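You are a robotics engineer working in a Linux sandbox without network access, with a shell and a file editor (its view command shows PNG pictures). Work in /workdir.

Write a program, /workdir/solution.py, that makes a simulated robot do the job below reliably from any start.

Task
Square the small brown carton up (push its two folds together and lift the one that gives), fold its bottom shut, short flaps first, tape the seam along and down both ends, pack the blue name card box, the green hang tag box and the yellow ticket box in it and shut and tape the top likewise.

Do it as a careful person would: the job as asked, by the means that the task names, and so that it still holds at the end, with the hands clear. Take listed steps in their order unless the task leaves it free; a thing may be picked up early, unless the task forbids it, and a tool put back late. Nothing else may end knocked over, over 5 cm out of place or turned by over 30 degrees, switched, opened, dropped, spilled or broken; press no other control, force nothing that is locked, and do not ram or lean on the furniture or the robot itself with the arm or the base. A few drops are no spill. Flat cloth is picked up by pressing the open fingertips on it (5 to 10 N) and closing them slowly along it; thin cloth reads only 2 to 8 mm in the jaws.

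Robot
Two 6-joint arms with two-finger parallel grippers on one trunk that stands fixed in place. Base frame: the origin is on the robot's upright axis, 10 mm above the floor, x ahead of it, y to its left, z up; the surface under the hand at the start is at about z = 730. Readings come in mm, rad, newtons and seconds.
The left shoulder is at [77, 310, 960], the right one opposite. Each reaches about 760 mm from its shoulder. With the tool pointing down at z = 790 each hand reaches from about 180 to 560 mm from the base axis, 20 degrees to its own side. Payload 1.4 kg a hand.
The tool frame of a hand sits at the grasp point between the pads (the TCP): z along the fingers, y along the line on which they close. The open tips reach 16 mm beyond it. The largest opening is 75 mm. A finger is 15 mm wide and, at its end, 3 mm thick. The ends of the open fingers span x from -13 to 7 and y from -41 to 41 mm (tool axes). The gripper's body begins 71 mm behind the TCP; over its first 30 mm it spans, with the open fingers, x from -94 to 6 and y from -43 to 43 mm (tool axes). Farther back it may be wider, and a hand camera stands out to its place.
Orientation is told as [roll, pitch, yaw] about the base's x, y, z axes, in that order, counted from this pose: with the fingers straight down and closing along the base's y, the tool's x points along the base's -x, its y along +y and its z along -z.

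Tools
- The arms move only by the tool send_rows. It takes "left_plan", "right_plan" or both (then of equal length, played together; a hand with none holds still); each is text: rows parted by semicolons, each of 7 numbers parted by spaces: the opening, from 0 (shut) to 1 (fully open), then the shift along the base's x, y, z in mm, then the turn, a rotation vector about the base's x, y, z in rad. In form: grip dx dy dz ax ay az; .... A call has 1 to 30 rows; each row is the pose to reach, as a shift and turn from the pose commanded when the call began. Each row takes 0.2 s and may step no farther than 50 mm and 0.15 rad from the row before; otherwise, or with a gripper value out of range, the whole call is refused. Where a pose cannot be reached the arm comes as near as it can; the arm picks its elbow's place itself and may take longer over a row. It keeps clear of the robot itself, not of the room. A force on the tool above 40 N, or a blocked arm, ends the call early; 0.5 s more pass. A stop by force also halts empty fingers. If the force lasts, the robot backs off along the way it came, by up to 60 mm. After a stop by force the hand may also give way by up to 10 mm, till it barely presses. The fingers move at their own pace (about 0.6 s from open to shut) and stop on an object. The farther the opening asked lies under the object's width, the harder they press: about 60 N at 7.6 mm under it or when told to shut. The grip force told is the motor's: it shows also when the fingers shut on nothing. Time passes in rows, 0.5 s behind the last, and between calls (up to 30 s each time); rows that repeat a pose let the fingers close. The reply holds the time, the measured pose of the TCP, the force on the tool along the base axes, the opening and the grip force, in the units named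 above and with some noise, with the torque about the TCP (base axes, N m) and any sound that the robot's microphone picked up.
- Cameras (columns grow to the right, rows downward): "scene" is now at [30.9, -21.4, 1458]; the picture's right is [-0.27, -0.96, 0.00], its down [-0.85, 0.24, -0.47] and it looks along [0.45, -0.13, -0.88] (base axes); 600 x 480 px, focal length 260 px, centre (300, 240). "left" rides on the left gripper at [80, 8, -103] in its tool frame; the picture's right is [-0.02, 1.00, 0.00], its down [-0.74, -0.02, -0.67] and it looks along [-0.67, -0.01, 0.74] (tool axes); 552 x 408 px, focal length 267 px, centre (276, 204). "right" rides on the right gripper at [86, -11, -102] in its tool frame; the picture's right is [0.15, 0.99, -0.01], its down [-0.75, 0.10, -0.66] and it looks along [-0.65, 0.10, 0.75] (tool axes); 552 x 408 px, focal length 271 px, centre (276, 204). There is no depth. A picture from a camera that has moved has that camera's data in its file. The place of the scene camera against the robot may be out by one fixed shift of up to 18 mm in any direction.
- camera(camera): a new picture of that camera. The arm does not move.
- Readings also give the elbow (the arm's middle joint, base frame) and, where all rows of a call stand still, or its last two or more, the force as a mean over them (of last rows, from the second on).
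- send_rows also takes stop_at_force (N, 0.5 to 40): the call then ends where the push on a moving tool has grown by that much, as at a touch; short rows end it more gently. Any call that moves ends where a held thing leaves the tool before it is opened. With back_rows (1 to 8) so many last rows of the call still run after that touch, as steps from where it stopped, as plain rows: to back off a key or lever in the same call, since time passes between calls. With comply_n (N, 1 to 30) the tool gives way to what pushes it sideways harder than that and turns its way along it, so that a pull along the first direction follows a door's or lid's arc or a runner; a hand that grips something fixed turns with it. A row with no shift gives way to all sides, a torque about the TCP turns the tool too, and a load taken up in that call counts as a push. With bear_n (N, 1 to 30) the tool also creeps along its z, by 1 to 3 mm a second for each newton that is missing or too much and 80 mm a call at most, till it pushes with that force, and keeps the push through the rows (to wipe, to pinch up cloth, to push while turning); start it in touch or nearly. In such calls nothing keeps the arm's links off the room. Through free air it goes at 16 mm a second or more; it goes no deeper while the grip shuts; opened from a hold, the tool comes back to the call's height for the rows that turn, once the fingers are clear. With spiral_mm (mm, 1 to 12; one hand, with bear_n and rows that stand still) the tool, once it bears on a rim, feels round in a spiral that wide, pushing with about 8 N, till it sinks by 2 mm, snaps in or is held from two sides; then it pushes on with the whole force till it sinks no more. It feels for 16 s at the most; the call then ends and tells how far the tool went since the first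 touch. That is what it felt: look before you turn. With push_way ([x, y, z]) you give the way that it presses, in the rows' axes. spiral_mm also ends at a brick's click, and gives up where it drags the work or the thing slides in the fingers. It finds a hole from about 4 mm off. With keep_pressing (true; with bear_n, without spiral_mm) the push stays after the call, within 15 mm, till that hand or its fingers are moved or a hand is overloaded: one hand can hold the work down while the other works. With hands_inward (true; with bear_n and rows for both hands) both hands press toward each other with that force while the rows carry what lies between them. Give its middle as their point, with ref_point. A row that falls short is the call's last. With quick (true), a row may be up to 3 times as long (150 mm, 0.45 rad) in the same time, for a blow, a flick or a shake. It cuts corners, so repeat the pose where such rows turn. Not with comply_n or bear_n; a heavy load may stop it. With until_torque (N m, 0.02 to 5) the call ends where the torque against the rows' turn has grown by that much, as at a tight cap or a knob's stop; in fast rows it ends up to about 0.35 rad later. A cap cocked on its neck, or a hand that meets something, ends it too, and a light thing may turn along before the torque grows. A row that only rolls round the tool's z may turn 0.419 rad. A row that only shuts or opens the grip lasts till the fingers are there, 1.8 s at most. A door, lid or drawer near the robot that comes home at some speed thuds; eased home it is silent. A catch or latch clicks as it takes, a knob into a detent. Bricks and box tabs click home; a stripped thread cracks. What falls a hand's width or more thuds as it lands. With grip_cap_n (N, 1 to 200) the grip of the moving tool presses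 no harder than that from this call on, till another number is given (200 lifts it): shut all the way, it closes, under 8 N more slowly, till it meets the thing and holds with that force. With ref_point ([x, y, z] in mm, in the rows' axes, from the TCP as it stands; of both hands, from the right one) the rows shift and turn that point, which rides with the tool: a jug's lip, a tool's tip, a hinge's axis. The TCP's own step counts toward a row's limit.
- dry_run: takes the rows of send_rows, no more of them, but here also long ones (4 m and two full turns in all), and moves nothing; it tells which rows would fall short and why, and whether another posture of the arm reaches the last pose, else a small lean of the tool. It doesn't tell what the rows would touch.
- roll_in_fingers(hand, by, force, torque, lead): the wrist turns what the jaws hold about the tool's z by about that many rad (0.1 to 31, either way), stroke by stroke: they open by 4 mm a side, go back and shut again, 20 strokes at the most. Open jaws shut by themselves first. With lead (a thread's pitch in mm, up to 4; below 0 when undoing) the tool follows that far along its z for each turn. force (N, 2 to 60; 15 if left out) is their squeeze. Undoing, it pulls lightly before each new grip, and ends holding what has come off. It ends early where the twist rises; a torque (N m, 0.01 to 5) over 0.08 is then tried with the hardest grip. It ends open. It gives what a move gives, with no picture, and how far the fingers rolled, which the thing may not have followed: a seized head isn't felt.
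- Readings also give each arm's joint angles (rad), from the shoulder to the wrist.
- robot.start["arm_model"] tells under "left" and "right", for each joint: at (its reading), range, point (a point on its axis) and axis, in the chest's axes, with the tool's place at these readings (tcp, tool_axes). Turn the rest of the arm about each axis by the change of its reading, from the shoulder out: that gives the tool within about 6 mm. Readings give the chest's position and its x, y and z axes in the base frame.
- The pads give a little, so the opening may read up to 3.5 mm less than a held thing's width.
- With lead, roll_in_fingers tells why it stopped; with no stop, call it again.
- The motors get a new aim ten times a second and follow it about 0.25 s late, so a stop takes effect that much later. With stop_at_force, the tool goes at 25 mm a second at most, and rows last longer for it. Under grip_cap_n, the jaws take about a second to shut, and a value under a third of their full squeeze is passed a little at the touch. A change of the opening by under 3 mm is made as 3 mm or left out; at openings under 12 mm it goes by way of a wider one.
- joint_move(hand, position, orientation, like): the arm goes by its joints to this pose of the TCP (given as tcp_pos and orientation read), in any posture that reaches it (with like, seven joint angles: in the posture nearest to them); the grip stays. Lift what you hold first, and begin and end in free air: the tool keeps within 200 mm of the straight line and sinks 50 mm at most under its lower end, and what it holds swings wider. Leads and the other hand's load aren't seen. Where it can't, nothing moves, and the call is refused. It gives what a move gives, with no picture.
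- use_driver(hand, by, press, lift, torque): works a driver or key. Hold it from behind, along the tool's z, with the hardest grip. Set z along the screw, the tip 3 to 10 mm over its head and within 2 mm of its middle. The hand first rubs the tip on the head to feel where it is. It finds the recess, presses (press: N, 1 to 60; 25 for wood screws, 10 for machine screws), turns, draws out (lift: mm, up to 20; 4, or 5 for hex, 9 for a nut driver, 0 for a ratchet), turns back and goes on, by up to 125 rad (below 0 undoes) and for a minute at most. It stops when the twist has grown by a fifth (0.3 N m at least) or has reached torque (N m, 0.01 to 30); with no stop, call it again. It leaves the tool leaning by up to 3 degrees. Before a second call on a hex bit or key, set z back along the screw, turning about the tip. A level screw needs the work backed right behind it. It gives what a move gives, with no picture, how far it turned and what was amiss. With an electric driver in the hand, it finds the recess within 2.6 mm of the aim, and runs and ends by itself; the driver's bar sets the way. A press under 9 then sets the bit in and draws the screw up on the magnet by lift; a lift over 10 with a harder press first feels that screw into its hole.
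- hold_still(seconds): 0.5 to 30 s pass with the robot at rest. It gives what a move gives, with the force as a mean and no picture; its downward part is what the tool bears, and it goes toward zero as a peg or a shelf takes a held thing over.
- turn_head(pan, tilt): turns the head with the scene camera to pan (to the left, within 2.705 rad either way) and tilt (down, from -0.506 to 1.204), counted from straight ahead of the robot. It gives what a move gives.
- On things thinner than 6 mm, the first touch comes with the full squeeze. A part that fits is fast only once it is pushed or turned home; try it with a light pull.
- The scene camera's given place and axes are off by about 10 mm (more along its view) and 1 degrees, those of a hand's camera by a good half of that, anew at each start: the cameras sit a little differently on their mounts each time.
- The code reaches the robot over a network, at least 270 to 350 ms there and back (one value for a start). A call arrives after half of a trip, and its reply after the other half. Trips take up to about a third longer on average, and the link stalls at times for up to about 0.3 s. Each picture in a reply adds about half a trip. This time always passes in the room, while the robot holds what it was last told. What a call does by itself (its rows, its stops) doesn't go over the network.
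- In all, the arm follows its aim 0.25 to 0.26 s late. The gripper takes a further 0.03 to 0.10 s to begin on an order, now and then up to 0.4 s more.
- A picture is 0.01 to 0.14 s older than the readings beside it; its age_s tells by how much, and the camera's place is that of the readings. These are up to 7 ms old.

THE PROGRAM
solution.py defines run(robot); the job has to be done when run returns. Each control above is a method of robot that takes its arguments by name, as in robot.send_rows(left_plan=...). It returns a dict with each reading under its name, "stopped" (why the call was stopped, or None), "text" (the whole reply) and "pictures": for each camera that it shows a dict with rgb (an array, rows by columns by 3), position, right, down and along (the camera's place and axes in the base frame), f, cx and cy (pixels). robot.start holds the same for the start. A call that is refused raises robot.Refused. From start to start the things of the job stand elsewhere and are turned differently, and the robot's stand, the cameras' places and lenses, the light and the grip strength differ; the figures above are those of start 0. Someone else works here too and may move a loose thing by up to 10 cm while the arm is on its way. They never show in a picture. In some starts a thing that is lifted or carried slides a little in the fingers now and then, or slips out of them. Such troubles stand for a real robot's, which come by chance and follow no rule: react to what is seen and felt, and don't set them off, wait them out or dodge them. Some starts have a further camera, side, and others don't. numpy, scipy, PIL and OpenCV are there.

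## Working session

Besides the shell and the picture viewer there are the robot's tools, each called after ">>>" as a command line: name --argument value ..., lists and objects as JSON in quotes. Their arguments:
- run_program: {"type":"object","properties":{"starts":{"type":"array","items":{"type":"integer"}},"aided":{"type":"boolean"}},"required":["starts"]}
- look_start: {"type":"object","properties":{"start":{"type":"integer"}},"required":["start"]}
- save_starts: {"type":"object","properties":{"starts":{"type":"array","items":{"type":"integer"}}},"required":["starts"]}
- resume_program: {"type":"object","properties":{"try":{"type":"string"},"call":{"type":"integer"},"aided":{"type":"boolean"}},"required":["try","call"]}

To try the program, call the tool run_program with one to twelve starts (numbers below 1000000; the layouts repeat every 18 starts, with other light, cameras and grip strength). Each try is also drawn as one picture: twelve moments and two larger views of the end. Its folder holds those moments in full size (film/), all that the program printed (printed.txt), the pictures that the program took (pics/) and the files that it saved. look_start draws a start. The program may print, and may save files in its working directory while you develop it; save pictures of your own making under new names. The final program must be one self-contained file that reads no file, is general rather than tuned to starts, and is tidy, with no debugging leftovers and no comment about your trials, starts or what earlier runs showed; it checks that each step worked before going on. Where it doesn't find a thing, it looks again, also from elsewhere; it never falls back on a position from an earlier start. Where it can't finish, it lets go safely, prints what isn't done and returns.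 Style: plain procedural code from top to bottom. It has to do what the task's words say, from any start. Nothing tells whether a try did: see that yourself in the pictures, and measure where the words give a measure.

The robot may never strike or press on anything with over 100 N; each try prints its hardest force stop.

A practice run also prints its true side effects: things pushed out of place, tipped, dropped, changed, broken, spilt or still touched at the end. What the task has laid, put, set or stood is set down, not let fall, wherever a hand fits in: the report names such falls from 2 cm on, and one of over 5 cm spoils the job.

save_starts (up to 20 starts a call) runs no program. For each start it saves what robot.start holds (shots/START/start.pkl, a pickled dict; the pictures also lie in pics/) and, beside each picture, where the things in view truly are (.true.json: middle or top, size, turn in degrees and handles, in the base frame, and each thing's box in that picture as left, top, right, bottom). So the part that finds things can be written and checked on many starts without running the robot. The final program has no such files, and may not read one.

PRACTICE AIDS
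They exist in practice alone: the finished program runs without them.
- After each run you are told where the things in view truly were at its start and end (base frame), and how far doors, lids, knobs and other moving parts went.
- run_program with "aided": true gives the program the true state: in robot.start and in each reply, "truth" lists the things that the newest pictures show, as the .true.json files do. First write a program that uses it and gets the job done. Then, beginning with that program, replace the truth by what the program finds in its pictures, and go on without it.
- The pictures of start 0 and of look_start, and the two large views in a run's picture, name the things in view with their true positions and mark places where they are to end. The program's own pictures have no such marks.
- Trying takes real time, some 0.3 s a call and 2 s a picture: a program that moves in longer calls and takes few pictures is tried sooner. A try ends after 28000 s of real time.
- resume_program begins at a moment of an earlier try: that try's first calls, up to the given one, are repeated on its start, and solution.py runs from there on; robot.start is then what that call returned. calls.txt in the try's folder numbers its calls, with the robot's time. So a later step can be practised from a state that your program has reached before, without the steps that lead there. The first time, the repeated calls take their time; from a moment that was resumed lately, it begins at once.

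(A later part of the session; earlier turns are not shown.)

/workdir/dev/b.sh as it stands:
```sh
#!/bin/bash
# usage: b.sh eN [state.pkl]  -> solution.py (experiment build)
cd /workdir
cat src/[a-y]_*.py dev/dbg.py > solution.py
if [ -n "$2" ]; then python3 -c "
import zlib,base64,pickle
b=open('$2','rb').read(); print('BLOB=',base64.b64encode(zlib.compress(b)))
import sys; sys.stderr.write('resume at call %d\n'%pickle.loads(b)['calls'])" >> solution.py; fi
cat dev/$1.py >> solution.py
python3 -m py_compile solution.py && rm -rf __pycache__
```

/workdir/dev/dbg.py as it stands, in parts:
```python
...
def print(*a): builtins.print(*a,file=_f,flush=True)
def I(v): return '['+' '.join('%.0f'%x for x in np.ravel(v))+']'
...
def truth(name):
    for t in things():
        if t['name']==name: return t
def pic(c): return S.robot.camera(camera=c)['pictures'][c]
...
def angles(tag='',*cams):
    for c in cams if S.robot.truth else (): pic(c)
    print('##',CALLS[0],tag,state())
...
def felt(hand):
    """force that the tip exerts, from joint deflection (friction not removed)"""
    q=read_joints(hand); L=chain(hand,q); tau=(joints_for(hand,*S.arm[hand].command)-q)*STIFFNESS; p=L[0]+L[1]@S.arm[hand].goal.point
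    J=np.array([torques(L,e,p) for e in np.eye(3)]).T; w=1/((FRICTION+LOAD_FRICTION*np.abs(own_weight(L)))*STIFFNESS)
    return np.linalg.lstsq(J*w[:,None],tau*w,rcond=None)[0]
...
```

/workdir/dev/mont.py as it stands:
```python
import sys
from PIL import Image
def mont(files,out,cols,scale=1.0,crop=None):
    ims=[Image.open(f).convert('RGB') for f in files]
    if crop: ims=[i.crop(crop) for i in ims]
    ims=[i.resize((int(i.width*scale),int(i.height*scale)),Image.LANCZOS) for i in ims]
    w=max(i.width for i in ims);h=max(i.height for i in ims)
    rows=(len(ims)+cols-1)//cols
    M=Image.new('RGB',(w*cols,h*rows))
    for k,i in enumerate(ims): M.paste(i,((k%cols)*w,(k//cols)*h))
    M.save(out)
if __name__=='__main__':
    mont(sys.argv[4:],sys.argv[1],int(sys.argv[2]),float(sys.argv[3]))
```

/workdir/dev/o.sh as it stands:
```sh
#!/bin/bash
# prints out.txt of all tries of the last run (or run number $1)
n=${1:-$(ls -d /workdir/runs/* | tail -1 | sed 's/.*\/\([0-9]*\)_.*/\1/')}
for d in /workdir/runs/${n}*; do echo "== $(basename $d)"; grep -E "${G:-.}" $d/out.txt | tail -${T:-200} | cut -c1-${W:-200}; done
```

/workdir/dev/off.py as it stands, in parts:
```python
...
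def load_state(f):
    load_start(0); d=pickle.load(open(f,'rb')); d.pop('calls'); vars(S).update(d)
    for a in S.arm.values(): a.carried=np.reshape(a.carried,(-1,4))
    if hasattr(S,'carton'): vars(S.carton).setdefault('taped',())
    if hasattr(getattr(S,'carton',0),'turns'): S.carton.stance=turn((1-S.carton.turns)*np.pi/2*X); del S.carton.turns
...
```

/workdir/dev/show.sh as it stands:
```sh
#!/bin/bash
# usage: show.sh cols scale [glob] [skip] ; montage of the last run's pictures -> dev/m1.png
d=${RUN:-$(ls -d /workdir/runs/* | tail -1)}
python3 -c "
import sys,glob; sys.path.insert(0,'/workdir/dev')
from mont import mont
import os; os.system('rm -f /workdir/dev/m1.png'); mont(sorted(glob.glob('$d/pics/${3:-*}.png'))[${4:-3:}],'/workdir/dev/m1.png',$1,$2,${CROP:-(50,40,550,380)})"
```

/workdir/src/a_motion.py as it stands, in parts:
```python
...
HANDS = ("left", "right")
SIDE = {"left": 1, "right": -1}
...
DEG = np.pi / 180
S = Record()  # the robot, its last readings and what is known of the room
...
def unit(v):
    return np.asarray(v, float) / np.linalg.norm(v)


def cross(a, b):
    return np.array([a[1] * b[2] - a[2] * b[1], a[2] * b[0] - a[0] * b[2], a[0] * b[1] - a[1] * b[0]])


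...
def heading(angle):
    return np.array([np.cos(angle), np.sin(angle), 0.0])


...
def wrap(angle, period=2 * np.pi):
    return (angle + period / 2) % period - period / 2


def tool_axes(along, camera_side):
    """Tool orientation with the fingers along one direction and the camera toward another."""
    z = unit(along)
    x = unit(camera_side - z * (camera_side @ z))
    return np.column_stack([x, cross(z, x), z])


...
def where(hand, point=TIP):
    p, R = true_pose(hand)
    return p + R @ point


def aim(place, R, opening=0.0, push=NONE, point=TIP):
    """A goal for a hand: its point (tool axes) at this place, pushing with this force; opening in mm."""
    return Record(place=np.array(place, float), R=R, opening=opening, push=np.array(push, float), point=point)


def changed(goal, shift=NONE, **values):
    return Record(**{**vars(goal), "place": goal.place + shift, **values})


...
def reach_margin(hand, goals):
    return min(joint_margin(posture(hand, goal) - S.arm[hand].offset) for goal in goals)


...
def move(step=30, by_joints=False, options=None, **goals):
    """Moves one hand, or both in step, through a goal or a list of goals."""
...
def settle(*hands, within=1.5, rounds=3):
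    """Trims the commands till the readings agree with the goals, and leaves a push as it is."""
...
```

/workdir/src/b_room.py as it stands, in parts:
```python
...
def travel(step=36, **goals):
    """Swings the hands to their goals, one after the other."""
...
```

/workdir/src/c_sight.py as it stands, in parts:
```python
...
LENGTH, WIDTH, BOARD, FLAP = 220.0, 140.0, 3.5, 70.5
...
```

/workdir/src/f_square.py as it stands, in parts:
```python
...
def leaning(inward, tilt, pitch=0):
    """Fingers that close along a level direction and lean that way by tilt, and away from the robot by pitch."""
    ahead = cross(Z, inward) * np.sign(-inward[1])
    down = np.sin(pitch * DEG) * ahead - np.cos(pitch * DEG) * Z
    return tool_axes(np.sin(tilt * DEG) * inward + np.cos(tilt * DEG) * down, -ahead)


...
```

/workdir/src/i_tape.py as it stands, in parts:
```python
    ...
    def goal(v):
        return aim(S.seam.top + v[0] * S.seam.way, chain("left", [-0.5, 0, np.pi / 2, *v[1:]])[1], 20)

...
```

```bash
cd /workdir && cat > dev/e42.py <<'EOF'
def cr(hand, spot, part, up=0, gap=0, force=0, first=85, sweep=0, cam=125, toe_k=.6, off=45):
    ahead, angle, tipped = heading((1 - part) * wrap(spot.yaw, np.pi)), (first + sweep * part) * DEG, part*np.pi/2
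    inward = SIDE[hand] * cross(ahead, Z)
    toe, camera = (np.cos(a) * ahead - np.sin(a) * Z for a in (angle, angle + cam * DEG))
    h=(113+off)*np.sin(tipped)+110*np.cos(tipped)
    return aim(spot.place - off*(1-part)*ahead + (S.table + h + up) * Z - (WIDTH / 2 + BOARD + gap) * inward, tool_axes(inward + toe_k * toe, camera), 0, force*(inward+0.05*Z))
def rel(): return ' '.join(I(where(h))+I(where(h)-S.arm[h].goal.place)+I(felt(h)) for h in HANDS)
def main(robot):
    carton=S.carton
    def go(step, *stages): move(step, **{hand: [cr(hand, carton, *stage) for stage in stages] for hand in HANDS})
    travel(**{hand: cr(hand, carton, 0, 20, 30, 0) for hand in HANDS})
    go(10, (0, 0, 14, 0)); settle(*HANDS, within=3)
    go(4, (0, 0, 0, 0), (0, 0, 0, 7))
    for part, up in ((0.1, 0), (0.2, 0), (0.35, 0),(0.5, 0), (0.62,4),(0.7, 12),(0.85,15),(1,15),(1,-4)):
        go(8, (part, up, 0, 7))
        pic('scene'); w=truth('small brown carton back wall'); angles(str(part)+rel()+(I(w['centre']) if w else ''))
EOF
dev/b.sh e42 runs/079_start57/state_08.pkl
```

```text
resume at call 342
```

>>> resume_program --try "079_start57" --call 342 --aided true

```text
start 57: the program ran to its end; ended at 858 s after 22 calls; force stops 0; side effects: small carton back bottom is still touched; small carton front bottom is still touched; picture: runs/083_start57/film.png
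truly, at the start (base frame, mm): small brown carton middle [438.0, -60.0, 740.0], turned 18.0 degrees; blue name card box middle [524.0, 152.0, 756.0], turned 93.0 degrees; small brown carton inside top [450.0, -98.0, 812.0], turned 18.0 degrees; green hang tag box middle [353.0, 124.0, 756.0], turned 104.0 degrees; yellow ticket box middle [678.0, 163.0, 756.0], turned -123.0 degrees; small brown carton left wall middle [400.0, -73.0, 747.0], turned to 2.0 degrees (shut 90.0, open 0.0); small brown carton front top flap middle [413.0, 17.0, 740.0], turned to 0.0 degrees (shut 90.0, open 0.0); small brown carton left top flap middle [376.0, 1.0, 747.0], turned to 0.0 degrees (shut 90.0, open 0.0); small brown carton left bottom flap middle [424.0, -146.0, 747.0], turned to 0.0 degrees (shut 90.0, open 0.0); small brown carton front bottom flap middle [463.0, -138.0, 740.0], turned to 0.0 degrees (shut 90.0, open 0.0); small brown carton back top flap middle [546.0, 60.0, 749.0], turned to 0.0 degrees (shut 90.0, open 0.0); small brown carton back wall middle [571.0, -17.0, 749.0], turned to 178.0 degrees (shut 90.0, open 0.0); small brown carton back bottom flap middle [596.0, -95.0, 749.0], turned to 0.0 degrees (shut 90.0, open 0.0)
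truly, at the end (base frame, mm): small brown carton middle [429.0, -57.0, 855.0], turned 0.0 degrees; blue name card box middle [521.0, 262.0, 756.0], turned 176.0 degrees; small brown carton inside top [429.0, 15.0, 895.0], turned 0.0 degrees; green hang tag box middle [376.0, 276.0, 756.0], turned 177.0 degrees; yellow ticket box middle [678.0, 163.0, 756.0], turned -123.0 degrees; small brown carton back bottom flap middle [435.0, 51.0, 900.0], turned to 90.3 degrees (shut 90.0, open 0.0); small brown carton front bottom flap middle [429.0, -21.0, 900.0], turned to 90.2 degrees (shut 90.0, open 0.0); small brown carton back wall middle [435.0, 86.0, 855.0], turned to 92.5 degrees (shut 90.0, open 0.0); small brown carton left bottom flap middle [356.0, 13.0, 897.0], turned to 90.1 degrees (shut 90.0, open 0.0); small brown carton left wall middle [320.0, 15.0, 855.0], turned to 87.5 degrees (shut 90.0, open 0.0); small brown carton front top flap middle [429.0, -56.0, 774.0], turned to 1.2 degrees (shut 90.0, open 0.0); small brown carton right wall middle [544.0, 15.0, 855.0], turned to 87.5 degrees (shut 90.0, open 0.0); small brown carton left top flap middle [320.0, 15.0, 778.0], turned to 0.1 degrees (shut 90.0, open 0.0); leaflet middle [811.0, -146.0, 871.0], turned -87.0 degrees
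truly, parts that move: small brown carton left wall turns from 90 (shut) to 0 (open) degrees: 2 at the start, 2 to 87.5 on the way, 87.5 at the end; small brown carton front top flap turns from 90 (shut) to 0 (open) degrees: 0 at the start, 0 to 1.2 on the way, 1.2 at the end; small brown carton left top flap turns from 90 (shut) to 0 (open) degrees: 0 at the start, 0 to 0.1 on the way, 0.1 at the end; small brown carton left bottom flap turns from 90 (shut) to 0 (open) degrees: 0 at the start, 0 to 90.3 on the way, 90.1 at the end; small brown carton front bottom flap turns from 90 (shut) to 0 (open) degrees: 0 at the start, 0 to 90.3 on the way, 90.2 at the end; small brown carton back top flap turns from 90 (shut) to 0 (open) degrees: 0 at the start, 0 to 0 on the way, 0 at the end; small brown carton back wall turns from 90 (shut) to 0 (open) degrees: 178 at the start, 92.5 to 178 on the way, 92.5 at the end; small brown carton back bottom flap turns from 90 (shut) to 0 (open) degrees: 0 at the start, 0 to 90.4 on the way, 90.3 at the end
```

```bash
cd /workdir && dev/o.sh; CROP="(100,70,400,300)" dev/show.sh 5 0.85 "*scene" "0:10"
```

```text
== 083_start57
## 348 0.1[389 84 873][-1 1 -1][-1 -7 -0] [385 -64 873][-0 -1 -1][0 7 0][437 82 855] C[429 -62 855] y-1 t90 sh=88
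## 350 0.2[393 84 893][-1 1 -2][-0 -7 0] [390 -65 893][0 -1 -2][-0 6 1][436 81 855] C[429 -62 855] y-1 t90 sh=88
## 352 0.35[396 74 921][-5 -9 3][-0 -1 1] [392 -55 921][-5 9 4][-0 1 1][435 87 855] C[429 -57 855] y0 t90 sh=88
## 354 0.5[402 71 937][-5 -11 7][-1 0 0] [399 -52 938][-5 13 7][-2 -1 0][435 87 855] C[429 -57 855] y0 t90 sh=88
## 356 0.62[407 71 946][-5 -12 9][-1 0 0] [404 -51 947][-5 13 9][-2 -2 0][435 87 855] C[429 -57 855] y0 t90 sh=88
## 358 0.7[411 71 952][-5 -12 8][-0 -0 0] [407 -51 953][-7 14 9][-1 -1 0][435 87 855] C[429 -57 855] y0 t90 sh=88
## 360 0.85[416 70 943][-6 -13 8][-0 -0 -0] [414 -50 945][-7 15 10][-1 -1 1][435 87 855] C[429 -57 855] y0 t90 sh=88
## 362 1[421 68 921][-7 -14 8][1 0 0] [420 -50 923][-8 15 9][1 -0 1][435 87 855] C[429 -57 855] y0 t90 sh=88
## 364 1[422 68 908][-6 -15 13][0 0 -1] [420 -49 908][-8 16 13][1 0 0][435 86 855] C[429 -57 855] y0 t90 sh=88
```

View /workdir/dev/m1.png

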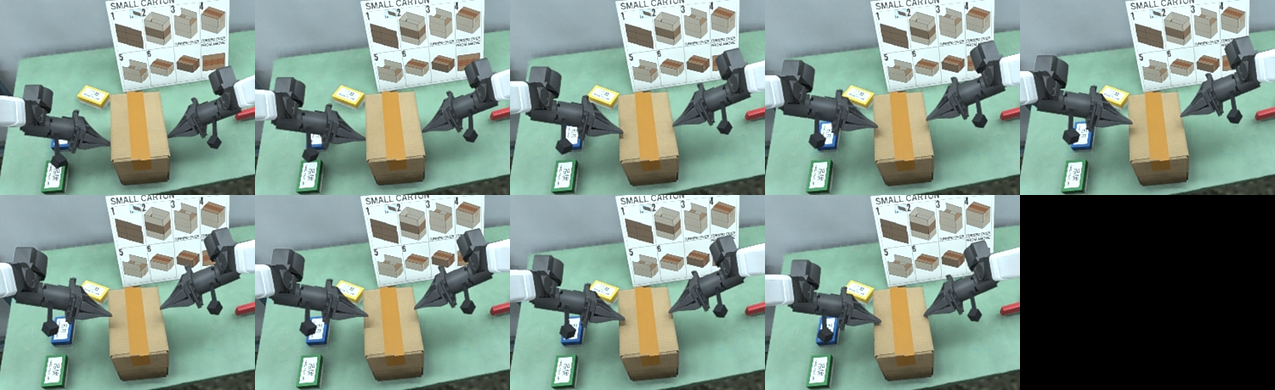

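```bash
cd /workdir && cat > dev/e43.py <<'EOF'
def main(robot):
    h='right'; p=np.array([400,-270,S.table]); first=True
    for ty in (-25,-15,-7,0,7,15,25,35):
        o=[]
        for tx in (0,8,16,24,32):
            cam=-X; R=tool_axes(-Z+np.tan(ty*DEG)*-cam+np.tan(tx*DEG)*Y,cam)   # ty>0: pointing away from the camera side
            g=aim(p,R)
            if first: travel(right=changed(g,40*Z)); first=False
            move(10,right=[changed(g,8*Z),g,changed(g,push=-8*Z)]); move(6,right=changed(g,45*Y,push=-8*Z)); a=felt(h)
            move(6,right=changed(g,-45*Y,push=-8*Z)); b=felt(h)
            o.append('%.2f'%((a[1]-b[1])/-(a[2]+b[2])))
            move(10,right=[changed(g,place=where(h)),changed(g,10*Z)])
        print(ty,*o)
EOF
dev/b.sh e43 runs/079_start57/state_08.pkl
```

```text
resume at call 342
```

>>> resume_program --try "079_start57" --call 342

```text
start 57: the program ran to its end; ended at 1290 s after 161 calls; force stops 2, the hardest at 44 N; side effects: none; picture: runs/084_start57/film.png
truly, at the start (base frame, mm): small brown carton middle [438.0, -60.0, 740.0], turned 18.0 degrees; blue name card box middle [524.0, 152.0, 756.0], turned 93.0 degrees; small brown carton inside top [450.0, -98.0, 812.0], turned 18.0 degrees; green hang tag box middle [353.0, 124.0, 756.0], turned 104.0 degrees; yellow ticket box middle [678.0, 163.0, 756.0], turned -123.0 degrees; small brown carton left wall middle [400.0, -73.0, 747.0], turned to 2.0 degrees (shut 90.0, open 0.0); small brown carton front top flap middle [413.0, 17.0, 740.0], turned to 0.0 degrees (shut 90.0, open 0.0); small brown carton left top flap middle [376.0, 1.0, 747.0], turned to 0.0 degrees (shut 90.0, open 0.0); small brown carton left bottom flap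 middle [424.0, -146.0, 747.0], turned to 0.0 degrees (shut 90.0, open 0.0); small brown carton front bottom flap middle [463.0, -138.0, 740.0], turned to 0.0 degrees (shut 90.0, open 0.0); small brown carton back top flap middle [546.0, 60.0, 749.0], turned to 0.0 degrees (shut 90.0, open 0.0); small brown carton back wall middle [571.0, -17.0, 749.0], turned to 178.0 degrees (shut 90.0, open 0.0); small brown carton back bottom flap middle [596.0, -95.0, 749.0], turned to 0.0 degrees (shut 90.0, open 0.0)
truly, at the end (base frame, mm): small brown carton middle [428.0, -61.0, 855.0], turned -1.0 degrees; blue name card box middle [521.0, 262.0, 756.0], turned 176.0 degrees; small brown carton inside top [430.0, 11.0, 895.0], turned -1.0 degrees; green hang tag box middle [376.0, 276.0, 756.0], turned 177.0 degrees; yellow ticket box middle [678.0, 163.0, 756.0], turned -123.0 degrees; small brown carton front top flap middle [428.0, -60.0, 774.0], turned to 1.0 degrees (shut 90.0, open 0.0); small brown carton front bottom flap middle [429.0, -25.0, 900.0], turned to 90.3 degrees (shut 90.0, open 0.0); small brown carton left top flap middle [321.0, 13.0, 778.0], turned to 0.1 degrees (shut 90.0, open 0.0); red tape gun middle [560.0, -510.0, 767.0], turned -79.0 degrees; small brown carton left wall middle [321.0, 13.0, 855.0], turned to 87.5 degrees (shut 90.0, open 0.0); small brown carton left bottom flap middle [357.0, 11.0, 897.0], turned to 90.3 degrees (shut 90.0, open 0.0); small brown carton back bottom flap middle [437.0, 47.0, 900.0], turned to 90.4 degrees (shut 90.0, open 0.0); small brown carton back wall middle [437.0, 82.0, 855.0], turned to 92.5 degrees (shut 90.0, open 0.0); leaflet middle [811.0, -146.0, 871.0], turned -87.0 degrees
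truly, parts that move: small brown carton left wall turns from 90 (shut) to 0 (open) degrees: 2 at the start, 2 to 87.5 on the way, 87.5 at the end; small brown carton front top flap turns from 90 (shut) to 0 (open) degrees: 0 at the start, 0 to 1 on the way, 1 at the end; small brown carton left top flap turns from 90 (shut) to 0 (open) degrees: 0 at the start, 0 to 0.1 on the way, 0.1 at the end; small brown carton left bottom flap turns from 90 (shut) to 0 (open) degrees: 0 at the start, 0 to 90.3 on the way, 90.3 at the end; small brown carton front bottom flap turns from 90 (shut) to 0 (open) degrees: 0 at the start, 0 to 90.3 on the way, 90.3 at the end; small brown carton back top flap turns from 90 (shut) to 0 (open) degrees: 0 at the start, 0 to 0 on the way, 0 at the end; small brown carton back wall turns from 90 (shut) to 0 (open) degrees: 178 at the start, 92.5 to 178 on the way, 92.5 at the end; small brown carton back bottom flap turns from 90 (shut) to 0 (open) degrees: 0 at the start, 0 to 90.4 on the way, 90.4 at the end
```

```bash
cd /workdir && dev/o.sh
```

```text
== 084_start57
-25 1.26 1.21 1.07 1.17 1.16
-15 1.14 0.91 0.96 1.08 1.08
-7 1.37 1.05 0.82 0.87 1.06
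0 1.14 0.96 0.83 0.92 0.98
7 1.14 1.01 0.78 0.90 0.79
15 0.97 0.88 0.77 0.72 0.81
25 0.98 0.71 0.70 0.64 0.71
NOTE 497 main<run ['stopped in row 8 (right hand): the force on the tool passed its limit at 44 N ; '] [-3 25 143 -22 15 14]
NOTE 501 main<run ['stopped in row 8 (right hand): the force on the tool passed its limit at 44 N ; '] [-9 28 140 -20 26 14]
35 0.76 0.59 0.50 2.36 1.86
```

```bash
cd /workdir && cat > dev/e43.py <<'EOF'
def main(robot):
    h='right'; first=True
    for ty in (-25,-12,0,12,25):
        o=[]
        for tx in (0,10,20,30,40):
            if first or tx==0:
                pic('scene'); pic('right'); c=truth('small brown carton inside'); p=np.array(c.get('centre',c.get('top')))*[1,1,0]+[0,-40,S.table+165] if c else p
            cam=-X; R=tool_axes(-Z+np.tan(ty*DEG)*-cam+np.tan(tx*DEG)*Y,cam)   # ty>0: pointing away from the camera side
            g=aim(p,R)
            if first: travel(right=changed(g,40*Z)); first=False
            move(10,right=[changed(g,8*Z),g,changed(g,push=-8*Z),changed(g,25*X,push=-8*Z)]); a=felt(h); xa=where(h)[0]
            move(6,right=changed(g,-25*X,push=-8*Z)); b=felt(h)
            o.append('%.2f/%.0f'%((a[0]-b[0])/-(a[2]+b[2]),xa-where(h)[0]))
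            move(10,right=[changed(g,place=where(h)),changed(g,10*Z)])
        print(ty,*o,I(p))
EOF
dev/b.sh e43 runs/079_start57/state_08.pkl
```

```text
resume at call 342
```

>>> resume_program --try "079_start57" --call 342 --aided true

```text
start 57: the program ran to its end; ended at 831 s after 5 calls; force stops 0; side effects: none; picture: runs/085_start57/film.png
truly, at the start (base frame, mm): small brown carton middle [438.0, -60.0, 740.0], turned 18.0 degrees; blue name card box middle [524.0, 152.0, 756.0], turned 93.0 degrees; small brown carton inside top [450.0, -98.0, 812.0], turned 18.0 degrees; green hang tag box middle [353.0, 124.0, 756.0], turned 104.0 degrees; yellow ticket box middle [678.0, 163.0, 756.0], turned -123.0 degrees; small brown carton left wall middle [400.0, -73.0, 747.0], turned to 2.0 degrees (shut 90.0, open 0.0); small brown carton front top flap middle [413.0, 17.0, 740.0], turned to 0.0 degrees (shut 90.0, open 0.0); small brown carton left top flap middle [376.0, 1.0, 747.0], turned to 0.0 degrees (shut 90.0, open 0.0); small brown carton left bottom flap middle [424.0, -146.0, 747.0], turned to 0.0 degrees (shut 90.0, open 0.0); small brown carton front bottom flap middle [463.0, -138.0, 740.0], turned to 0.0 degrees (shut 90.0, open 0.0); small brown carton back top flap middle [546.0, 60.0, 749.0], turned to 0.0 degrees (shut 90.0, open 0.0); small brown carton back wall middle [571.0, -17.0, 749.0], turned to 178.0 degrees (shut 90.0, open 0.0); small brown carton back bottom flap middle [596.0, -95.0, 749.0], turned to 0.0 degrees (shut 90.0, open 0.0)
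truly, at the end (base frame, mm): small brown carton middle [428.0, -61.0, 855.0], turned -1.0 degrees; blue name card box middle [521.0, 262.0, 756.0], turned 176.0 degrees; small brown carton inside top [430.0, 11.0, 895.0], turned -1.0 degrees; green hang tag box middle [376.0, 276.0, 756.0], turned 177.0 degrees; yellow ticket box middle [678.0, 163.0, 756.0], turned -123.0 degrees; red tape gun middle [551.0, -473.0, 767.0], turned -81.0 degrees
truly, parts that move: small brown carton left wall turns from 90 (shut) to 0 (open) degrees: 2 at the start, 2 to 2 on the way, 2 at the end; small brown carton front top flap turns from 90 (shut) to 0 (open) degrees: 0 at the start, 0 to 0 on the way, 0 at the end; small brown carton left top flap turns from 90 (shut) to 0 (open) degrees: 0 at the start, 0 to 0 on the way, 0 at the end; small brown carton left bottom flap turns from 90 (shut) to 0 (open) degrees: 0 at the start, 0 to 0 on the way, 0 at the end; small brown carton front bottom flap turns from 90 (shut) to 0 (open) degrees: 0 at the start, 0 to 0 on the way, 0 at the end; small brown carton back top flap turns from 90 (shut) to 0 (open) degrees: 0 at the start, 0 to 0 on the way, 0 at the end; small brown carton back wall turns from 90 (shut) to 0 (open) degrees: 178 at the start, 178 to 178 on the way, 178 at the end; small brown carton back bottom flap turns from 90 (shut) to 0 (open) degrees: 0 at the start, 0 to 0 on the way, 0 at the end
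```

```bash
cd /workdir && dev/o.sh
```

```text
== 085_start57
FAILED 344 Failed('the right arm does not reach where it has to') travel:455<main:2301<run:2216
## 347 crash  C[428 -61 855] y-1 t90
```

```bash
cd /workdir && sed -i 's/cam=-X; R=tool_axes(-Z+np.tan(ty\*DEG)\*-cam+np.tan(tx\*DEG)\*Y,cam)/cam=heading(-55*DEG); R=tool_axes(-Z+np.tan(ty*DEG)*-cam+np.tan(tx*DEG)*heading(35*DEG),cam)/' dev/e43.py && dev/b.sh e43 runs/079_start57/state_08.pkl
```

```text
resume at call 342
```

>>> resume_program --try "079_start57" --call 342 --aided true

```text
start 57: the program ran to its end; ended at 831 s after 5 calls; force stops 0; side effects: none; picture: runs/086_start57/film.png
truly, at the start (base frame, mm): small brown carton middle [438.0, -60.0, 740.0], turned 18.0 degrees; blue name card box middle [524.0, 152.0, 756.0], turned 93.0 degrees; small brown carton inside top [450.0, -98.0, 812.0], turned 18.0 degrees; green hang tag box middle [353.0, 124.0, 756.0], turned 104.0 degrees; yellow ticket box middle [678.0, 163.0, 756.0], turned -123.0 degrees; small brown carton left wall middle [400.0, -73.0, 747.0], turned to 2.0 degrees (shut 90.0, open 0.0); small brown carton front top flap middle [413.0, 17.0, 740.0], turned to 0.0 degrees (shut 90.0, open 0.0); small brown carton left top flap middle [376.0, 1.0, 747.0], turned to 0.0 degrees (shut 90.0, open 0.0); small brown carton left bottom flap middle [424.0, -146.0, 747.0], turned to 0.0 degrees (shut 90.0, open 0.0); small brown carton front bottom flap middle [463.0, -138.0, 740.0], turned to 0.0 degrees (shut 90.0, open 0.0); small brown carton back top flap middle [546.0, 60.0, 749.0], turned to 0.0 degrees (shut 90.0, open 0.0); small brown carton back wall middle [571.0, -17.0, 749.0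], turned to 178.0 degrees (shut 90.0, open 0.0); small brown carton back bottom flap middle [596.0, -95.0, 749.0], turned to 0.0 degrees (shut 90.0, open 0.0)
truly, at the end (base frame, mm): small brown carton middle [428.0, -61.0, 855.0], turned -1.0 degrees; blue name card box middle [521.0, 262.0, 756.0], turned 176.0 degrees; small brown carton inside top [430.0, 11.0, 895.0], turned -1.0 degrees; green hang tag box middle [376.0, 276.0, 756.0], turned 177.0 degrees; yellow ticket box middle [678.0, 163.0, 756.0], turned -123.0 degrees; red tape gun middle [551.0, -473.0, 767.0], turned -81.0 degrees
truly, parts that move: small brown carton left wall turns from 90 (shut) to 0 (open) degrees: 2 at the start, 2 to 2 on the way, 2 at the end; small brown carton front top flap turns from 90 (shut) to 0 (open) degrees: 0 at the start, 0 to 0 on the way, 0 at the end; small brown carton left top flap turns from 90 (shut) to 0 (open) degrees: 0 at the start, 0 to 0 on the way, 0 at the end; small brown carton left bottom flap turns from 90 (shut) to 0 (open) degrees: 0 at the start, 0 to 0 on the way, 0 at the end; small brown carton front bottom flap turns from 90 (shut) to 0 (open) degrees: 0 at the start, 0 to 0 on the way, 0 at the end; small brown carton back top flap turns from 90 (shut) to 0 (open) degrees: 0 at the start, 0 to 0 on the way, 0 at the end; small brown carton back wall turns from 90 (shut) to 0 (open) degrees: 178 at the start, 178 to 178 on the way, 178 at the end; small brown carton back bottom flap turns from 90 (shut) to 0 (open) degrees: 0 at the start, 0 to 0 on the way, 0 at the end
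```

```bash
cd /workdir && dev/o.sh
```

```text
== 086_start57
FAILED 344 Failed('the right arm does not reach where it has to') travel:455<main:2301<run:2216
## 347 crash  C[428 -61 855] y-1 t90
```

```bash
cd /workdir && cat > /tmp/g3.py <<'EOF'
exec(open('/workdir/dev/off.py').read())
load_state('/workdir/runs/079_start57/state_08.pkl')
p=np.array([430,-30,S.table+165])
for a in range(-180,180,30):
  for sg in (1,-1):
    cam=heading(a*DEG); m=np.array([[reach_margin('right',[aim(p+20*Z,tool_axes(-Z+np.tan(ty*DEG)*-cam+np.tan(tx*DEG)*heading((a+sg*90)*DEG),cam))])/DEG for tx in (0,10,20,30,40)] for ty in (-25,-12,0,12,25)])
    if (m>0).sum()>20: print(a,sg,m.min().round(),(m>0).sum())
EOF
python3 /tmp/g3.py
```

```text
-60 1 -13.0 22
120 -1 -7.0 23
150 -1 -25.0 21
```

```bash
cd /workdir && sed -i 's/cam=heading(-55\*DEG)/cam=heading((-60 if ty>-5 else 120)*DEG)/; s/heading(35\*DEG)/heading(30*DEG)/' dev/e43.py && dev/b.sh e43 runs/079_start57/state_08.pkl
```

```text
resume at call 342
```

>>> resume_program --try "079_start57" --call 342 --aided true

```text
start 57: the program ran to its end; ended at 1082 s after 90 calls; force stops 0; side effects: none; picture: runs/087_start57/film.png
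truly, at the start (base frame, mm): small brown carton middle [438.0, -60.0, 740.0], turned 18.0 degrees; blue name card box middle [524.0, 152.0, 756.0], turned 93.0 degrees; small brown carton inside top [450.0, -98.0, 812.0], turned 18.0 degrees; green hang tag box middle [353.0, 124.0, 756.0], turned 104.0 degrees; yellow ticket box middle [678.0, 163.0, 756.0], turned -123.0 degrees; small brown carton left wall middle [400.0, -73.0, 747.0], turned to 2.0 degrees (shut 90.0, open 0.0); small brown carton front top flap middle [413.0, 17.0, 740.0], turned to 0.0 degrees (shut 90.0, open 0.0); small brown carton left top flap middle [376.0, 1.0, 747.0], turned to 0.0 degrees (shut 90.0, open 0.0); small brown carton left bottom flap middle [424.0, -146.0, 747.0], turned to 0.0 degrees (shut 90.0, open 0.0); small brown carton front bottom flap middle [463.0, -138.0, 740.0], turned to 0.0 degrees (shut 90.0, open 0.0); small brown carton back top flap middle [546.0, 60.0, 749.0], turned to 0.0 degrees (shut 90.0, open 0.0); small brown carton back wall middle [571.0, -17.0, 749.0], turned to 178.0 degrees (shut 90.0, open 0.0); small brown carton back bottom flap middle [596.0, -95.0, 749.0], turned to 0.0 degrees (shut 90.0, open 0.0)
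truly, at the end (base frame, mm): small brown carton middle [293.0, -65.0, 855.0], turned -26.0 degrees; blue name card box middle [521.0, 262.0, 756.0], turned 176.0 degrees; small brown carton inside top [324.0, -1.0, 895.0], turned -26.0 degrees; green hang tag box middle [376.0, 276.0, 756.0], turned 177.0 degrees; yellow ticket box middle [678.0, 163.0, 756.0], turned -123.0 degrees; small brown carton front bottom flap middle [308.0, -33.0, 900.0], turned to 90.2 degrees (shut 90.0, open 0.0); small brown carton right bottom flap middle [396.0, -34.0, 897.0], turned to 89.9 degrees (shut 90.0, open 0.0); small brown carton back bottom flap middle [345.0, 29.0, 901.0], turned to 90.0 degrees (shut 90.0, open 0.0); small brown carton right wall middle [427.0, -50.0, 855.0], turned to 87.5 degrees (shut 90.0, open 0.0); small brown carton left bottom flap middle [257.0, 30.0, 897.0], turned to 89.9 degrees (shut 90.0, open 0.0); small brown carton back wall middle [360.0, 61.0, 855.0], turned to 92.5 degrees (shut 90.0, open 0.0); small brown carton front top flap middle [293.0, -65.0, 774.0], turned to 1.4 degrees (shut 90.0, open 0.0); small brown carton left wall middle [225.0, 46.0, 855.0], turned to 87.5 degrees (shut 90.0, open 0.0); small brown carton left top flap middle [226.0, 46.0, 778.0], turned to 0.1 degrees (shut 90.0, open 0.0)
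truly, parts that move: small brown carton left wall turns from 90 (shut) to 0 (open) degrees: 2 at the start, 2 to 87.5 on the way, 87.5 at the end; small brown carton front top flap turns from 90 (shut) to 0 (open) degrees: 0 at the start, -2.3 to 2.8 on the way, 1.4 at the end; small brown carton left top flap turns from 90 (shut) to 0 (open) degrees: 0 at the start, 0 to 0.1 on the way, 0.1 at the end; small brown carton left bottom flap turns from 90 (shut) to 0 (open) degrees: 0 at the start, 0 to 90.3 on the way, 89.9 at the end; small brown carton front bottom flap turns from 90 (shut) to 0 (open) degrees: 0 at the start, 0 to 90.3 on the way, 90.2 at the end; small brown carton back top flap turns from 90 (shut) to 0 (open) degrees: 0 at the start, 0 to 0 on the way, 0 at the end; small brown carton back wall turns from 90 (shut) to 0 (open) degrees: 178 at the start, 92.5 to 178 on the way, 92.5 at the end; small brown carton back bottom flap turns from 90 (shut) to 0 (open) degrees: 0 at the start, 0 to 90.4 on the way, 90 at the end
```

```bash
cd /workdir && dev/o.sh
```

```text
== 087_start57
LIMIT 345 travel<main right [108 67 27 -1 62 35]
LIMIT 346 main<run right [127 58 20 0 62 35]
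-25 0.31/17 0.31/13 0.25/16 0.22/18 0.11/23 [430 -29 906]
-12 0.40/5 0.34/5 0.25/10 0.17/23 0.13/27 [409 -30 906]
0 0.24/22 0.32/20 0.36/28 0.41/34 0.61/37 [386 -34 906]
12 0.32/12 0.33/11 0.35/20 0.36/31 0.59/32 [327 -32 906]
25 0.43/6 0.39/8 0.33/20 0.32/31 0.45/33 [347 -37 906]
```

```bash
cd /workdir && cat > dev/e43.py <<'EOF'
def main(robot):
    h='right'; first=True; u=heading(S.carton.yaw)
    hold=aim(S.carton.place-120*u+(S.table+9)*Z,leaning(u,5,15),40); travel(left=changed(hold,40*Z)); move(10,left=[hold,changed(hold,push=-20*Z)])
    p=S.carton.place+115*u+(S.table+11)*Z; cam=-unit((p-[60,-300,0])*[1,1,0]); side=cross(cam,Z)
    for ty in (-28,-18,-8,0,10,20,32):
        o=[]
        for tx in (0,8,16,24):
            R=tool_axes(-Z+np.tan(ty*DEG)*-cam+np.tan(tx*DEG)*side,cam)   # ty>0: pointing away from the camera side
            g=aim(p,R)
            if first: travel(right=changed(g,40*Z)); first=False
            move(8,right=[changed(g,8*Z),g,changed(g,push=-6*Z),changed(g,45*u,push=-6*Z)]); a=felt(h); xa=where(h)@u
            move(8,right=changed(g,-45*u,push=-6*Z)); b=felt(h)
            o.append('%.2f/%.0f'%((a-b)@u/-(a[2]+b[2]),xa-where(h)@u))
            move(10,right=[changed(g,place=where(h)),changed(g,place=where(h)+12*Z)])
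        print(ty,*o)
EOF
dev/b.sh e43 runs/079_start57/state_03.pkl
```

```text
resume at call 96
```

>>> resume_program --try "079_start57" --call 96

```text
start 57: the program ran to its end; ended at 251 s after 5 calls; force stops 0; side effects: small carton left is still touched; picture: runs/088_start57/film.png
truly, at the start (base frame, mm): small brown carton middle [438.0, -60.0, 740.0], turned 18.0 degrees; blue name card box middle [524.0, 152.0, 756.0], turned 93.0 degrees; small brown carton inside top [450.0, -98.0, 812.0], turned 18.0 degrees; green hang tag box middle [353.0, 124.0, 756.0], turned 104.0 degrees; yellow ticket box middle [678.0, 163.0, 756.0], turned -123.0 degrees; small brown carton left wall middle [400.0, -73.0, 747.0], turned to 2.0 degrees (shut 90.0, open 0.0); small brown carton front top flap middle [413.0, 17.0, 740.0], turned to 0.0 degrees (shut 90.0, open 0.0); small brown carton left top flap middle [376.0, 1.0, 747.0], turned to 0.0 degrees (shut 90.0, open 0.0); small brown carton left bottom flap middle [424.0, -146.0, 747.0], turned to 0.0 degrees (shut 90.0, open 0.0); small brown carton front bottom flap middle [463.0, -138.0, 740.0], turned to 0.0 degrees (shut 90.0, open 0.0); small brown carton back top flap middle [546.0, 60.0, 749.0], turned to 0.0 degrees (shut 90.0, open 0.0); small brown carton back wall middle [571.0, -17.0, 749.0], turned to 178.0 degrees (shut 90.0, open 0.0); small brown carton back bottom flap middle [596.0, -95.0, 749.0], turned to 0.0 degrees (shut 90.0, open 0.0)
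truly, at the end (base frame, mm): small brown carton middle [431.0, -51.0, 740.0], turned -91.0 degrees; blue name card box middle [521.0, 262.0, 756.0], turned 176.0 degrees; small brown carton inside top [391.0, -51.0, 812.0], turned -91.0 degrees; green hang tag box middle [376.0, 276.0, 756.0], turned 177.0 degrees; yellow ticket box middle [678.0, 163.0, 756.0], turned -123.0 degrees; small brown carton left wall middle [431.0, -11.0, 746.0], turned to 2.0 degrees (shut 90.0, open 0.0); small brown carton left bottom flap middle [354.0, -10.0, 746.0], turned to 0.0 degrees (shut 90.0, open 0.0); small brown carton left top flap middle [509.0, -12.0, 746.0], turned to 0.2 degrees (shut 90.0, open 0.0); small brown carton front bottom flap middle [349.0, -50.0, 740.0], turned to 0.0 degrees (shut 90.0, open 0.0); small brown carton front top flap middle [512.0, -52.0, 740.0], turned to 0.0 degrees (shut 90.0, open 0.0); small brown carton back wall middle [430.0, -191.0, 749.0], turned to 178.0 degrees (shut 90.0, open 0.0); small brown carton back bottom flap middle [348.0, -190.0, 749.0], turned to 0.5 degrees (shut 90.0, open 0.0); small brown carton back top flap middle [511.0, -192.0, 749.0], turned to 0.5 degrees (shut 90.0, open 0.0); small brown carton right wall middle [429.0, -231.0, 743.0], turned to 2.0 degrees (shut 90.0, open 0.0); small brown carton right top flap middle [507.0, -232.0, 743.0], turned to -0.1 degrees (shut 90.0, open 0.0); leaflet middle [811.0, -146.0, 871.0], turned -87.0 degrees
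truly, parts that move: small brown carton left wall turns from 90 (shut) to 0 (open) degrees: 2 at the start, 2 to 2 on the way, 2 at the end; small brown carton front top flap turns from 90 (shut) to 0 (open) degrees: 0 at the start, 0 to 0 on the way, 0 at the end; small brown carton left top flap turns from 90 (shut) to 0 (open) degrees: 0 at the start, 0 to 0.4 on the way, 0.2 at the end; small brown carton left bottom flap turns from 90 (shut) to 0 (open) degrees: 0 at the start, 0 to 0 on the way, 0 at the end; small brown carton front bottom flap turns from 90 (shut) to 0 (open) degrees: 0 at the start, 0 to 0 on the way, 0 at the end; small brown carton back top flap turns from 90 (shut) to 0 (open) degrees: 0 at the start, 0 to 0.6 on the way, 0.5 at the end; small brown carton back wall turns from 90 (shut) to 0 (open) degrees: 178 at the start, 178 to 178 on the way, 178 at the end; small brown carton back bottom flap turns from 90 (shut) to 0 (open) degrees: 0 at the start, 0 to 0.6 on the way, 0.5 at the end
```

```bash
cd /workdir && dev/o.sh
```

```text
== 088_start57
FAILED 98 Failed('the right arm does not reach where it has to') travel:455<main:2301<run:2216
## 101 crash  
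```

```bash
cd /workdir && sed -i 's/for ty in (-28,-18,-8,0,10,20,32)/for ty in (32,20,10,0,-8,-18)/; s/p=S.carton.place+115\*u/p=S.carton.place+100*u-25*X/' dev/e43.py && dev/b.sh e43 runs/079_start57/state_03.pkl
```

```text
resume at call 96
```

>>> resume_program --try "079_start57" --call 96

```text
start 57: the program ran to its end; ended at 482 s after 75 calls; force stops 1, the hardest at 41 N; side effects: none; picture: runs/089_start57/film.png
truly, at the start (base frame, mm): small brown carton middle [438.0, -60.0, 740.0], turned 18.0 degrees; blue name card box middle [524.0, 152.0, 756.0], turned 93.0 degrees; small brown carton inside top [450.0, -98.0, 812.0], turned 18.0 degrees; green hang tag box middle [353.0, 124.0, 756.0], turned 104.0 degrees; yellow ticket box middle [678.0, 163.0, 756.0], turned -123.0 degrees; small brown carton left wall middle [400.0, -73.0, 747.0], turned to 2.0 degrees (shut 90.0, open 0.0); small brown carton front top flap middle [413.0, 17.0, 740.0], turned to 0.0 degrees (shut 90.0, open 0.0); small brown carton left top flap middle [376.0, 1.0, 747.0], turned to 0.0 degrees (shut 90.0, open 0.0); small brown carton left bottom flap middle [424.0, -146.0, 747.0], turned to 0.0 degrees (shut 90.0, open 0.0); small brown carton front bottom flap middle [463.0, -138.0, 740.0], turned to 0.0 degrees (shut 90.0, open 0.0); small brown carton back top flap middle [546.0, 60.0, 749.0], turned to 0.0 degrees (shut 90.0, open 0.0); small brown carton back wall middle [571.0, -17.0, 749.0], turned to 178.0 degrees (shut 90.0, open 0.0); small brown carton back bottom flap middle [596.0, -95.0, 749.0], turned to 0.0 degrees (shut 90.0, open 0.0)
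truly, at the end (base frame, mm): blue name card box middle [521.0, 262.0, 756.0], turned 176.0 degrees; small brown carton inside top [453.0, 16.0, 812.0], turned -110.0 degrees; green hang tag box middle [376.0, 276.0, 756.0], turned 177.0 degrees; yellow ticket box middle [678.0, 163.0, 756.0], turned -123.0 degrees; small brown carton front bottom flap middle [414.0, 30.0, 740.0], turned to -0.1 degrees (shut 90.0, open 0.0); small brown carton right wall middle [430.0, -167.0, 743.0], turned to 2.0 degrees (shut 90.0, open 0.0); small brown carton left bottom flap middle [431.0, 66.0, 746.0], turned to 0.5 degrees (shut 90.0, open 0.0); small brown carton right bottom flap middle [357.0, -141.0, 743.0], turned to 0.0 degrees (shut 90.0, open 0.0); small brown carton left wall middle [504.0, 40.0, 747.0], turned to 2.0 degrees (shut 90.0, open 0.0); small brown carton back wall middle [444.0, -129.0, 749.0], turned to 178.0 degrees (shut 90.0, open 0.0); small brown carton back bottom flap middle [367.0, -102.0, 749.0], turned to 0.4 degrees (shut 90.0, open 0.0); small brown carton right top flap middle [503.0, -193.0, 743.0], turned to 0.0 degrees (shut 90.0, open 0.0); small brown carton back top flap middle [520.0, -156.0, 749.0], turned to 0.4 degrees (shut 90.0, open 0.0); small brown carton front top flap middle [567.0, -25.0, 740.0], turned to 0.0 degrees (shut 90.0, open 0.0); small brown carton left top flap middle [577.0, 14.0, 746.0], turned to 0.2 degrees (shut 90.0, open 0.0); leaflet middle [811.0, -146.0, 871.0], turned -87.0 degrees
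truly, parts that move: small brown carton left wall turns from 90 (shut) to 0 (open) degrees: 2 at the start, 2 to 2.1 on the way, 2 at the end; small brown carton front top flap turns from 90 (shut) to 0 (open) degrees: 0 at the start, 0 to 0 on the way, 0 at the end; small brown carton left top flap turns from 90 (shut) to 0 (open) degrees: 0 at the start, 0 to 0.3 on the way, 0.2 at the end; small brown carton left bottom flap turns from 90 (shut) to 0 (open) degrees: 0 at the start, 0 to 0.5 on the way, 0.5 at the end; small brown carton front bottom flap turns from 90 (shut) to 0 (open) degrees: 0 at the start, -0.1 to 0.1 on the way, -0.1 at the end; small brown carton back top flap turns from 90 (shut) to 0 (open) degrees: 0 at the start, 0 to 0.5 on the way, 0.4 at the end; small brown carton back wall turns from 90 (shut) to 0 (open) degrees: 178 at the start, 178 to 178 on the way, 178 at the end; small brown carton back bottom flap turns from 90 (shut) to 0 (open) degrees: 0 at the start, 0 to 0.5 on the way, 0.4 at the end
```

```bash
cd /workdir && dev/o.sh
```

```text
== 089_start57
NOTE 110 main<run ['stopped in row 12 (right hand): the force on the tool passed its limit at 41 N ; '] [2 24 135 -7 15 5]
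32 1.05/6 0.67/9 0.59/14 1.17/9
20 1.23/15 0.89/15 0.62/16 0.67/42
10 0.73/29 0.87/23 0.82/12 0.87/24
0 0.88/40 0.68/41 0.65/41 0.79/46
-8 0.74/43 0.58/51 0.66/42 0.77/43
-18 0.67/45 0.66/46 0.69/47 0.82/44
```

```bash
cd /workdir; sed -i 's/first=85, sweep=0, cam=125, toe_k=.6/first=65, sweep=0, cam=0, toe_k=.3/' dev/e42.py && dev/b.sh e42 runs/079_start57/state_08.pkl
```

```text
resume at call 342
```

>>> resume_program --try "079_start57" --call 342 --aided true

```text
start 57: the program ran to its end; ended at 866 s after 23 calls; force stops 0; side effects: small carton is still touched; small carton back is still touched; picture: runs/090_start57/film.png
truly, at the start (base frame, mm): small brown carton middle [438.0, -60.0, 740.0], turned 18.0 degrees; blue name card box middle [524.0, 152.0, 756.0], turned 93.0 degrees; small brown carton inside top [450.0, -98.0, 812.0], turned 18.0 degrees; green hang tag box middle [353.0, 124.0, 756.0], turned 104.0 degrees; yellow ticket box middle [678.0, 163.0, 756.0], turned -123.0 degrees; small brown carton left wall middle [400.0, -73.0, 747.0], turned to 2.0 degrees (shut 90.0, open 0.0); small brown carton front top flap middle [413.0, 17.0, 740.0], turned to 0.0 degrees (shut 90.0, open 0.0); small brown carton left top flap middle [376.0, 1.0, 747.0], turned to 0.0 degrees (shut 90.0, open 0.0); small brown carton left bottom flap middle [424.0, -146.0, 747.0], turned to 0.0 degrees (shut 90.0, open 0.0); small brown carton front bottom flap middle [463.0, -138.0, 740.0], turned to 0.0 degrees (shut 90.0, open 0.0); small brown carton back top flap middle [546.0, 60.0, 749.0], turned to 0.0 degrees (shut 90.0, open 0.0); small brown carton back wall middle [571.0, -17.0, 749.0], turned to 178.0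 degrees (shut 90.0, open 0.0); small brown carton back bottom flap middle [596.0, -95.0, 749.0], turned to 0.0 degrees (shut 90.0, open 0.0)
truly, at the end (base frame, mm): small brown carton middle [485.0, -61.0, 894.0], turned 9.0 degrees; blue name card box middle [521.0, 262.0, 756.0], turned 176.0 degrees; small brown carton inside top [508.0, 13.0, 920.0], turned 9.0 degrees; green hang tag box middle [376.0, 276.0, 756.0], turned 177.0 degrees; yellow ticket box middle [678.0, 163.0, 756.0], turned -123.0 degrees; small brown carton back wall middle [471.0, 82.0, 894.0], turned to 92.5 degrees (shut 90.0, open 0.0); small brown carton back bottom flap middle [512.0, 50.0, 920.0], turned to 90.3 degrees (shut 90.0, open 0.0); small brown carton front bottom flap middle [517.0, -23.0, 923.0], turned to 90.2 degrees (shut 90.0, open 0.0); small brown carton front top flap middle [421.0, -67.0, 845.0], turned to 1.4 degrees (shut 90.0, open 0.0); small brown carton back top flap middle [407.0, 74.0, 845.0], turned to 2.1 degrees (shut 90.0, open 0.0); small brown carton left bottom flap middle [466.0, 4.0, 980.0], turned to 90.0 degrees (shut 90.0, open 0.0); small brown carton left wall middle [412.0, -1.0, 983.0], turned to 87.5 degrees (shut 90.0, open 0.0); small brown carton left top flap middle [350.0, -7.0, 936.0], turned to 0.1 degrees (shut 90.0, open 0.0); leaflet middle [811.0, -146.0, 871.0], turned -87.0 degrees
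truly, parts that move: small brown carton left wall turns from 90 (shut) to 0 (open) degrees: 2 at the start, 2 to 87.5 on the way, 87.5 at the end; small brown carton front top flap turns from 90 (shut) to 0 (open) degrees: 0 at the start, 0 to 1.4 on the way, 1.4 at the end; small brown carton left top flap turns from 90 (shut) to 0 (open) degrees: 0 at the start, 0 to 0.1 on the way, 0.1 at the end; small brown carton left bottom flap turns from 90 (shut) to 0 (open) degrees: 0 at the start, 0 to 90.3 on the way, 90 at the end; small brown carton front bottom flap turns from 90 (shut) to 0 (open) degrees: 0 at the start, 0 to 90.3 on the way, 90.2 at the end; small brown carton back top flap turns from 90 (shut) to 0 (open) degrees: 0 at the start, 0 to 2.6 on the way, 2.1 at the end; small brown carton back wall turns from 90 (shut) to 0 (open) degrees: 178 at the start, 92.5 to 178 on the way, 92.5 at the end; small brown carton back bottom flap turns from 90 (shut) to 0 (open) degrees: 0 at the start, 0 to 90.4 on the way, 90.3 at the end
```

```bash
cd /workdir && dev/o.sh; CROP="(100,70,400,300)" dev/show.sh 5 0.85 "*scene" "0:10"
```

```text
== 090_start57
## 349 0.1[386 83 871][-4 -0 -3][1 -7 1] [387 -64 874][2 -1 -1][-2 4 3][439 84 868] C[439 -59 873] y2 t92 sh=88
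## 351 0.2[390 83 890][-5 0 -4][0 -7 0] [394 -64 895][4 -1 1][-2 4 2][441 85 880] C[445 -59 888] y3 t92 sh=88
## 353 0.35[399 83 914][-1 -0 -3][-0 -6 1] [401 -65 918][4 -1 1][-2 4 2][446 83 893] C[449 -61 901] y2 t92 sh=88
## 355 0.5[403 83 925][-4 -0 -6][-0 -5 1] [408 -65 932][3 -1 1][-2 4 2][445 82 897] C[452 -61 908] y2 t93 sh=88
## 357 0.62[406 82 930][-6 -0 -7][-0 -5 2] [416 -65 942][6 -0 5][-2 4 1][444 81 898] C[456 -61 915] y1 t95 sh=88
## 359 0.7[409 82 936][-6 -1 -7][0 -5 2] [419 -66 947][6 -1 3][-2 4 2][447 81 904] C[460 -61 919] y2 t94 sh=88
## 361 0.85[415 81 930][-7 -1 -5][2 -6 2] [426 -66 939][5 -1 4][-1 5 2][451 81 897] C[465 -61 911] y3 t94 sh=88
## 363 1[428 78 928][-0 -5 14][1 -7 -2] [439 -69 924][11 -4 10][-1 8 0][463 81 895] C[477 -62 895] y9 t88 bt=3 sh=88
## 365 1[439 77 927][10 -5 32][1 -8 -5] [449 -68 923][21 -3 28][-1 9 -3][471 82 894] C[485 -61 894] y9 t88 bt=2 sh=88
```

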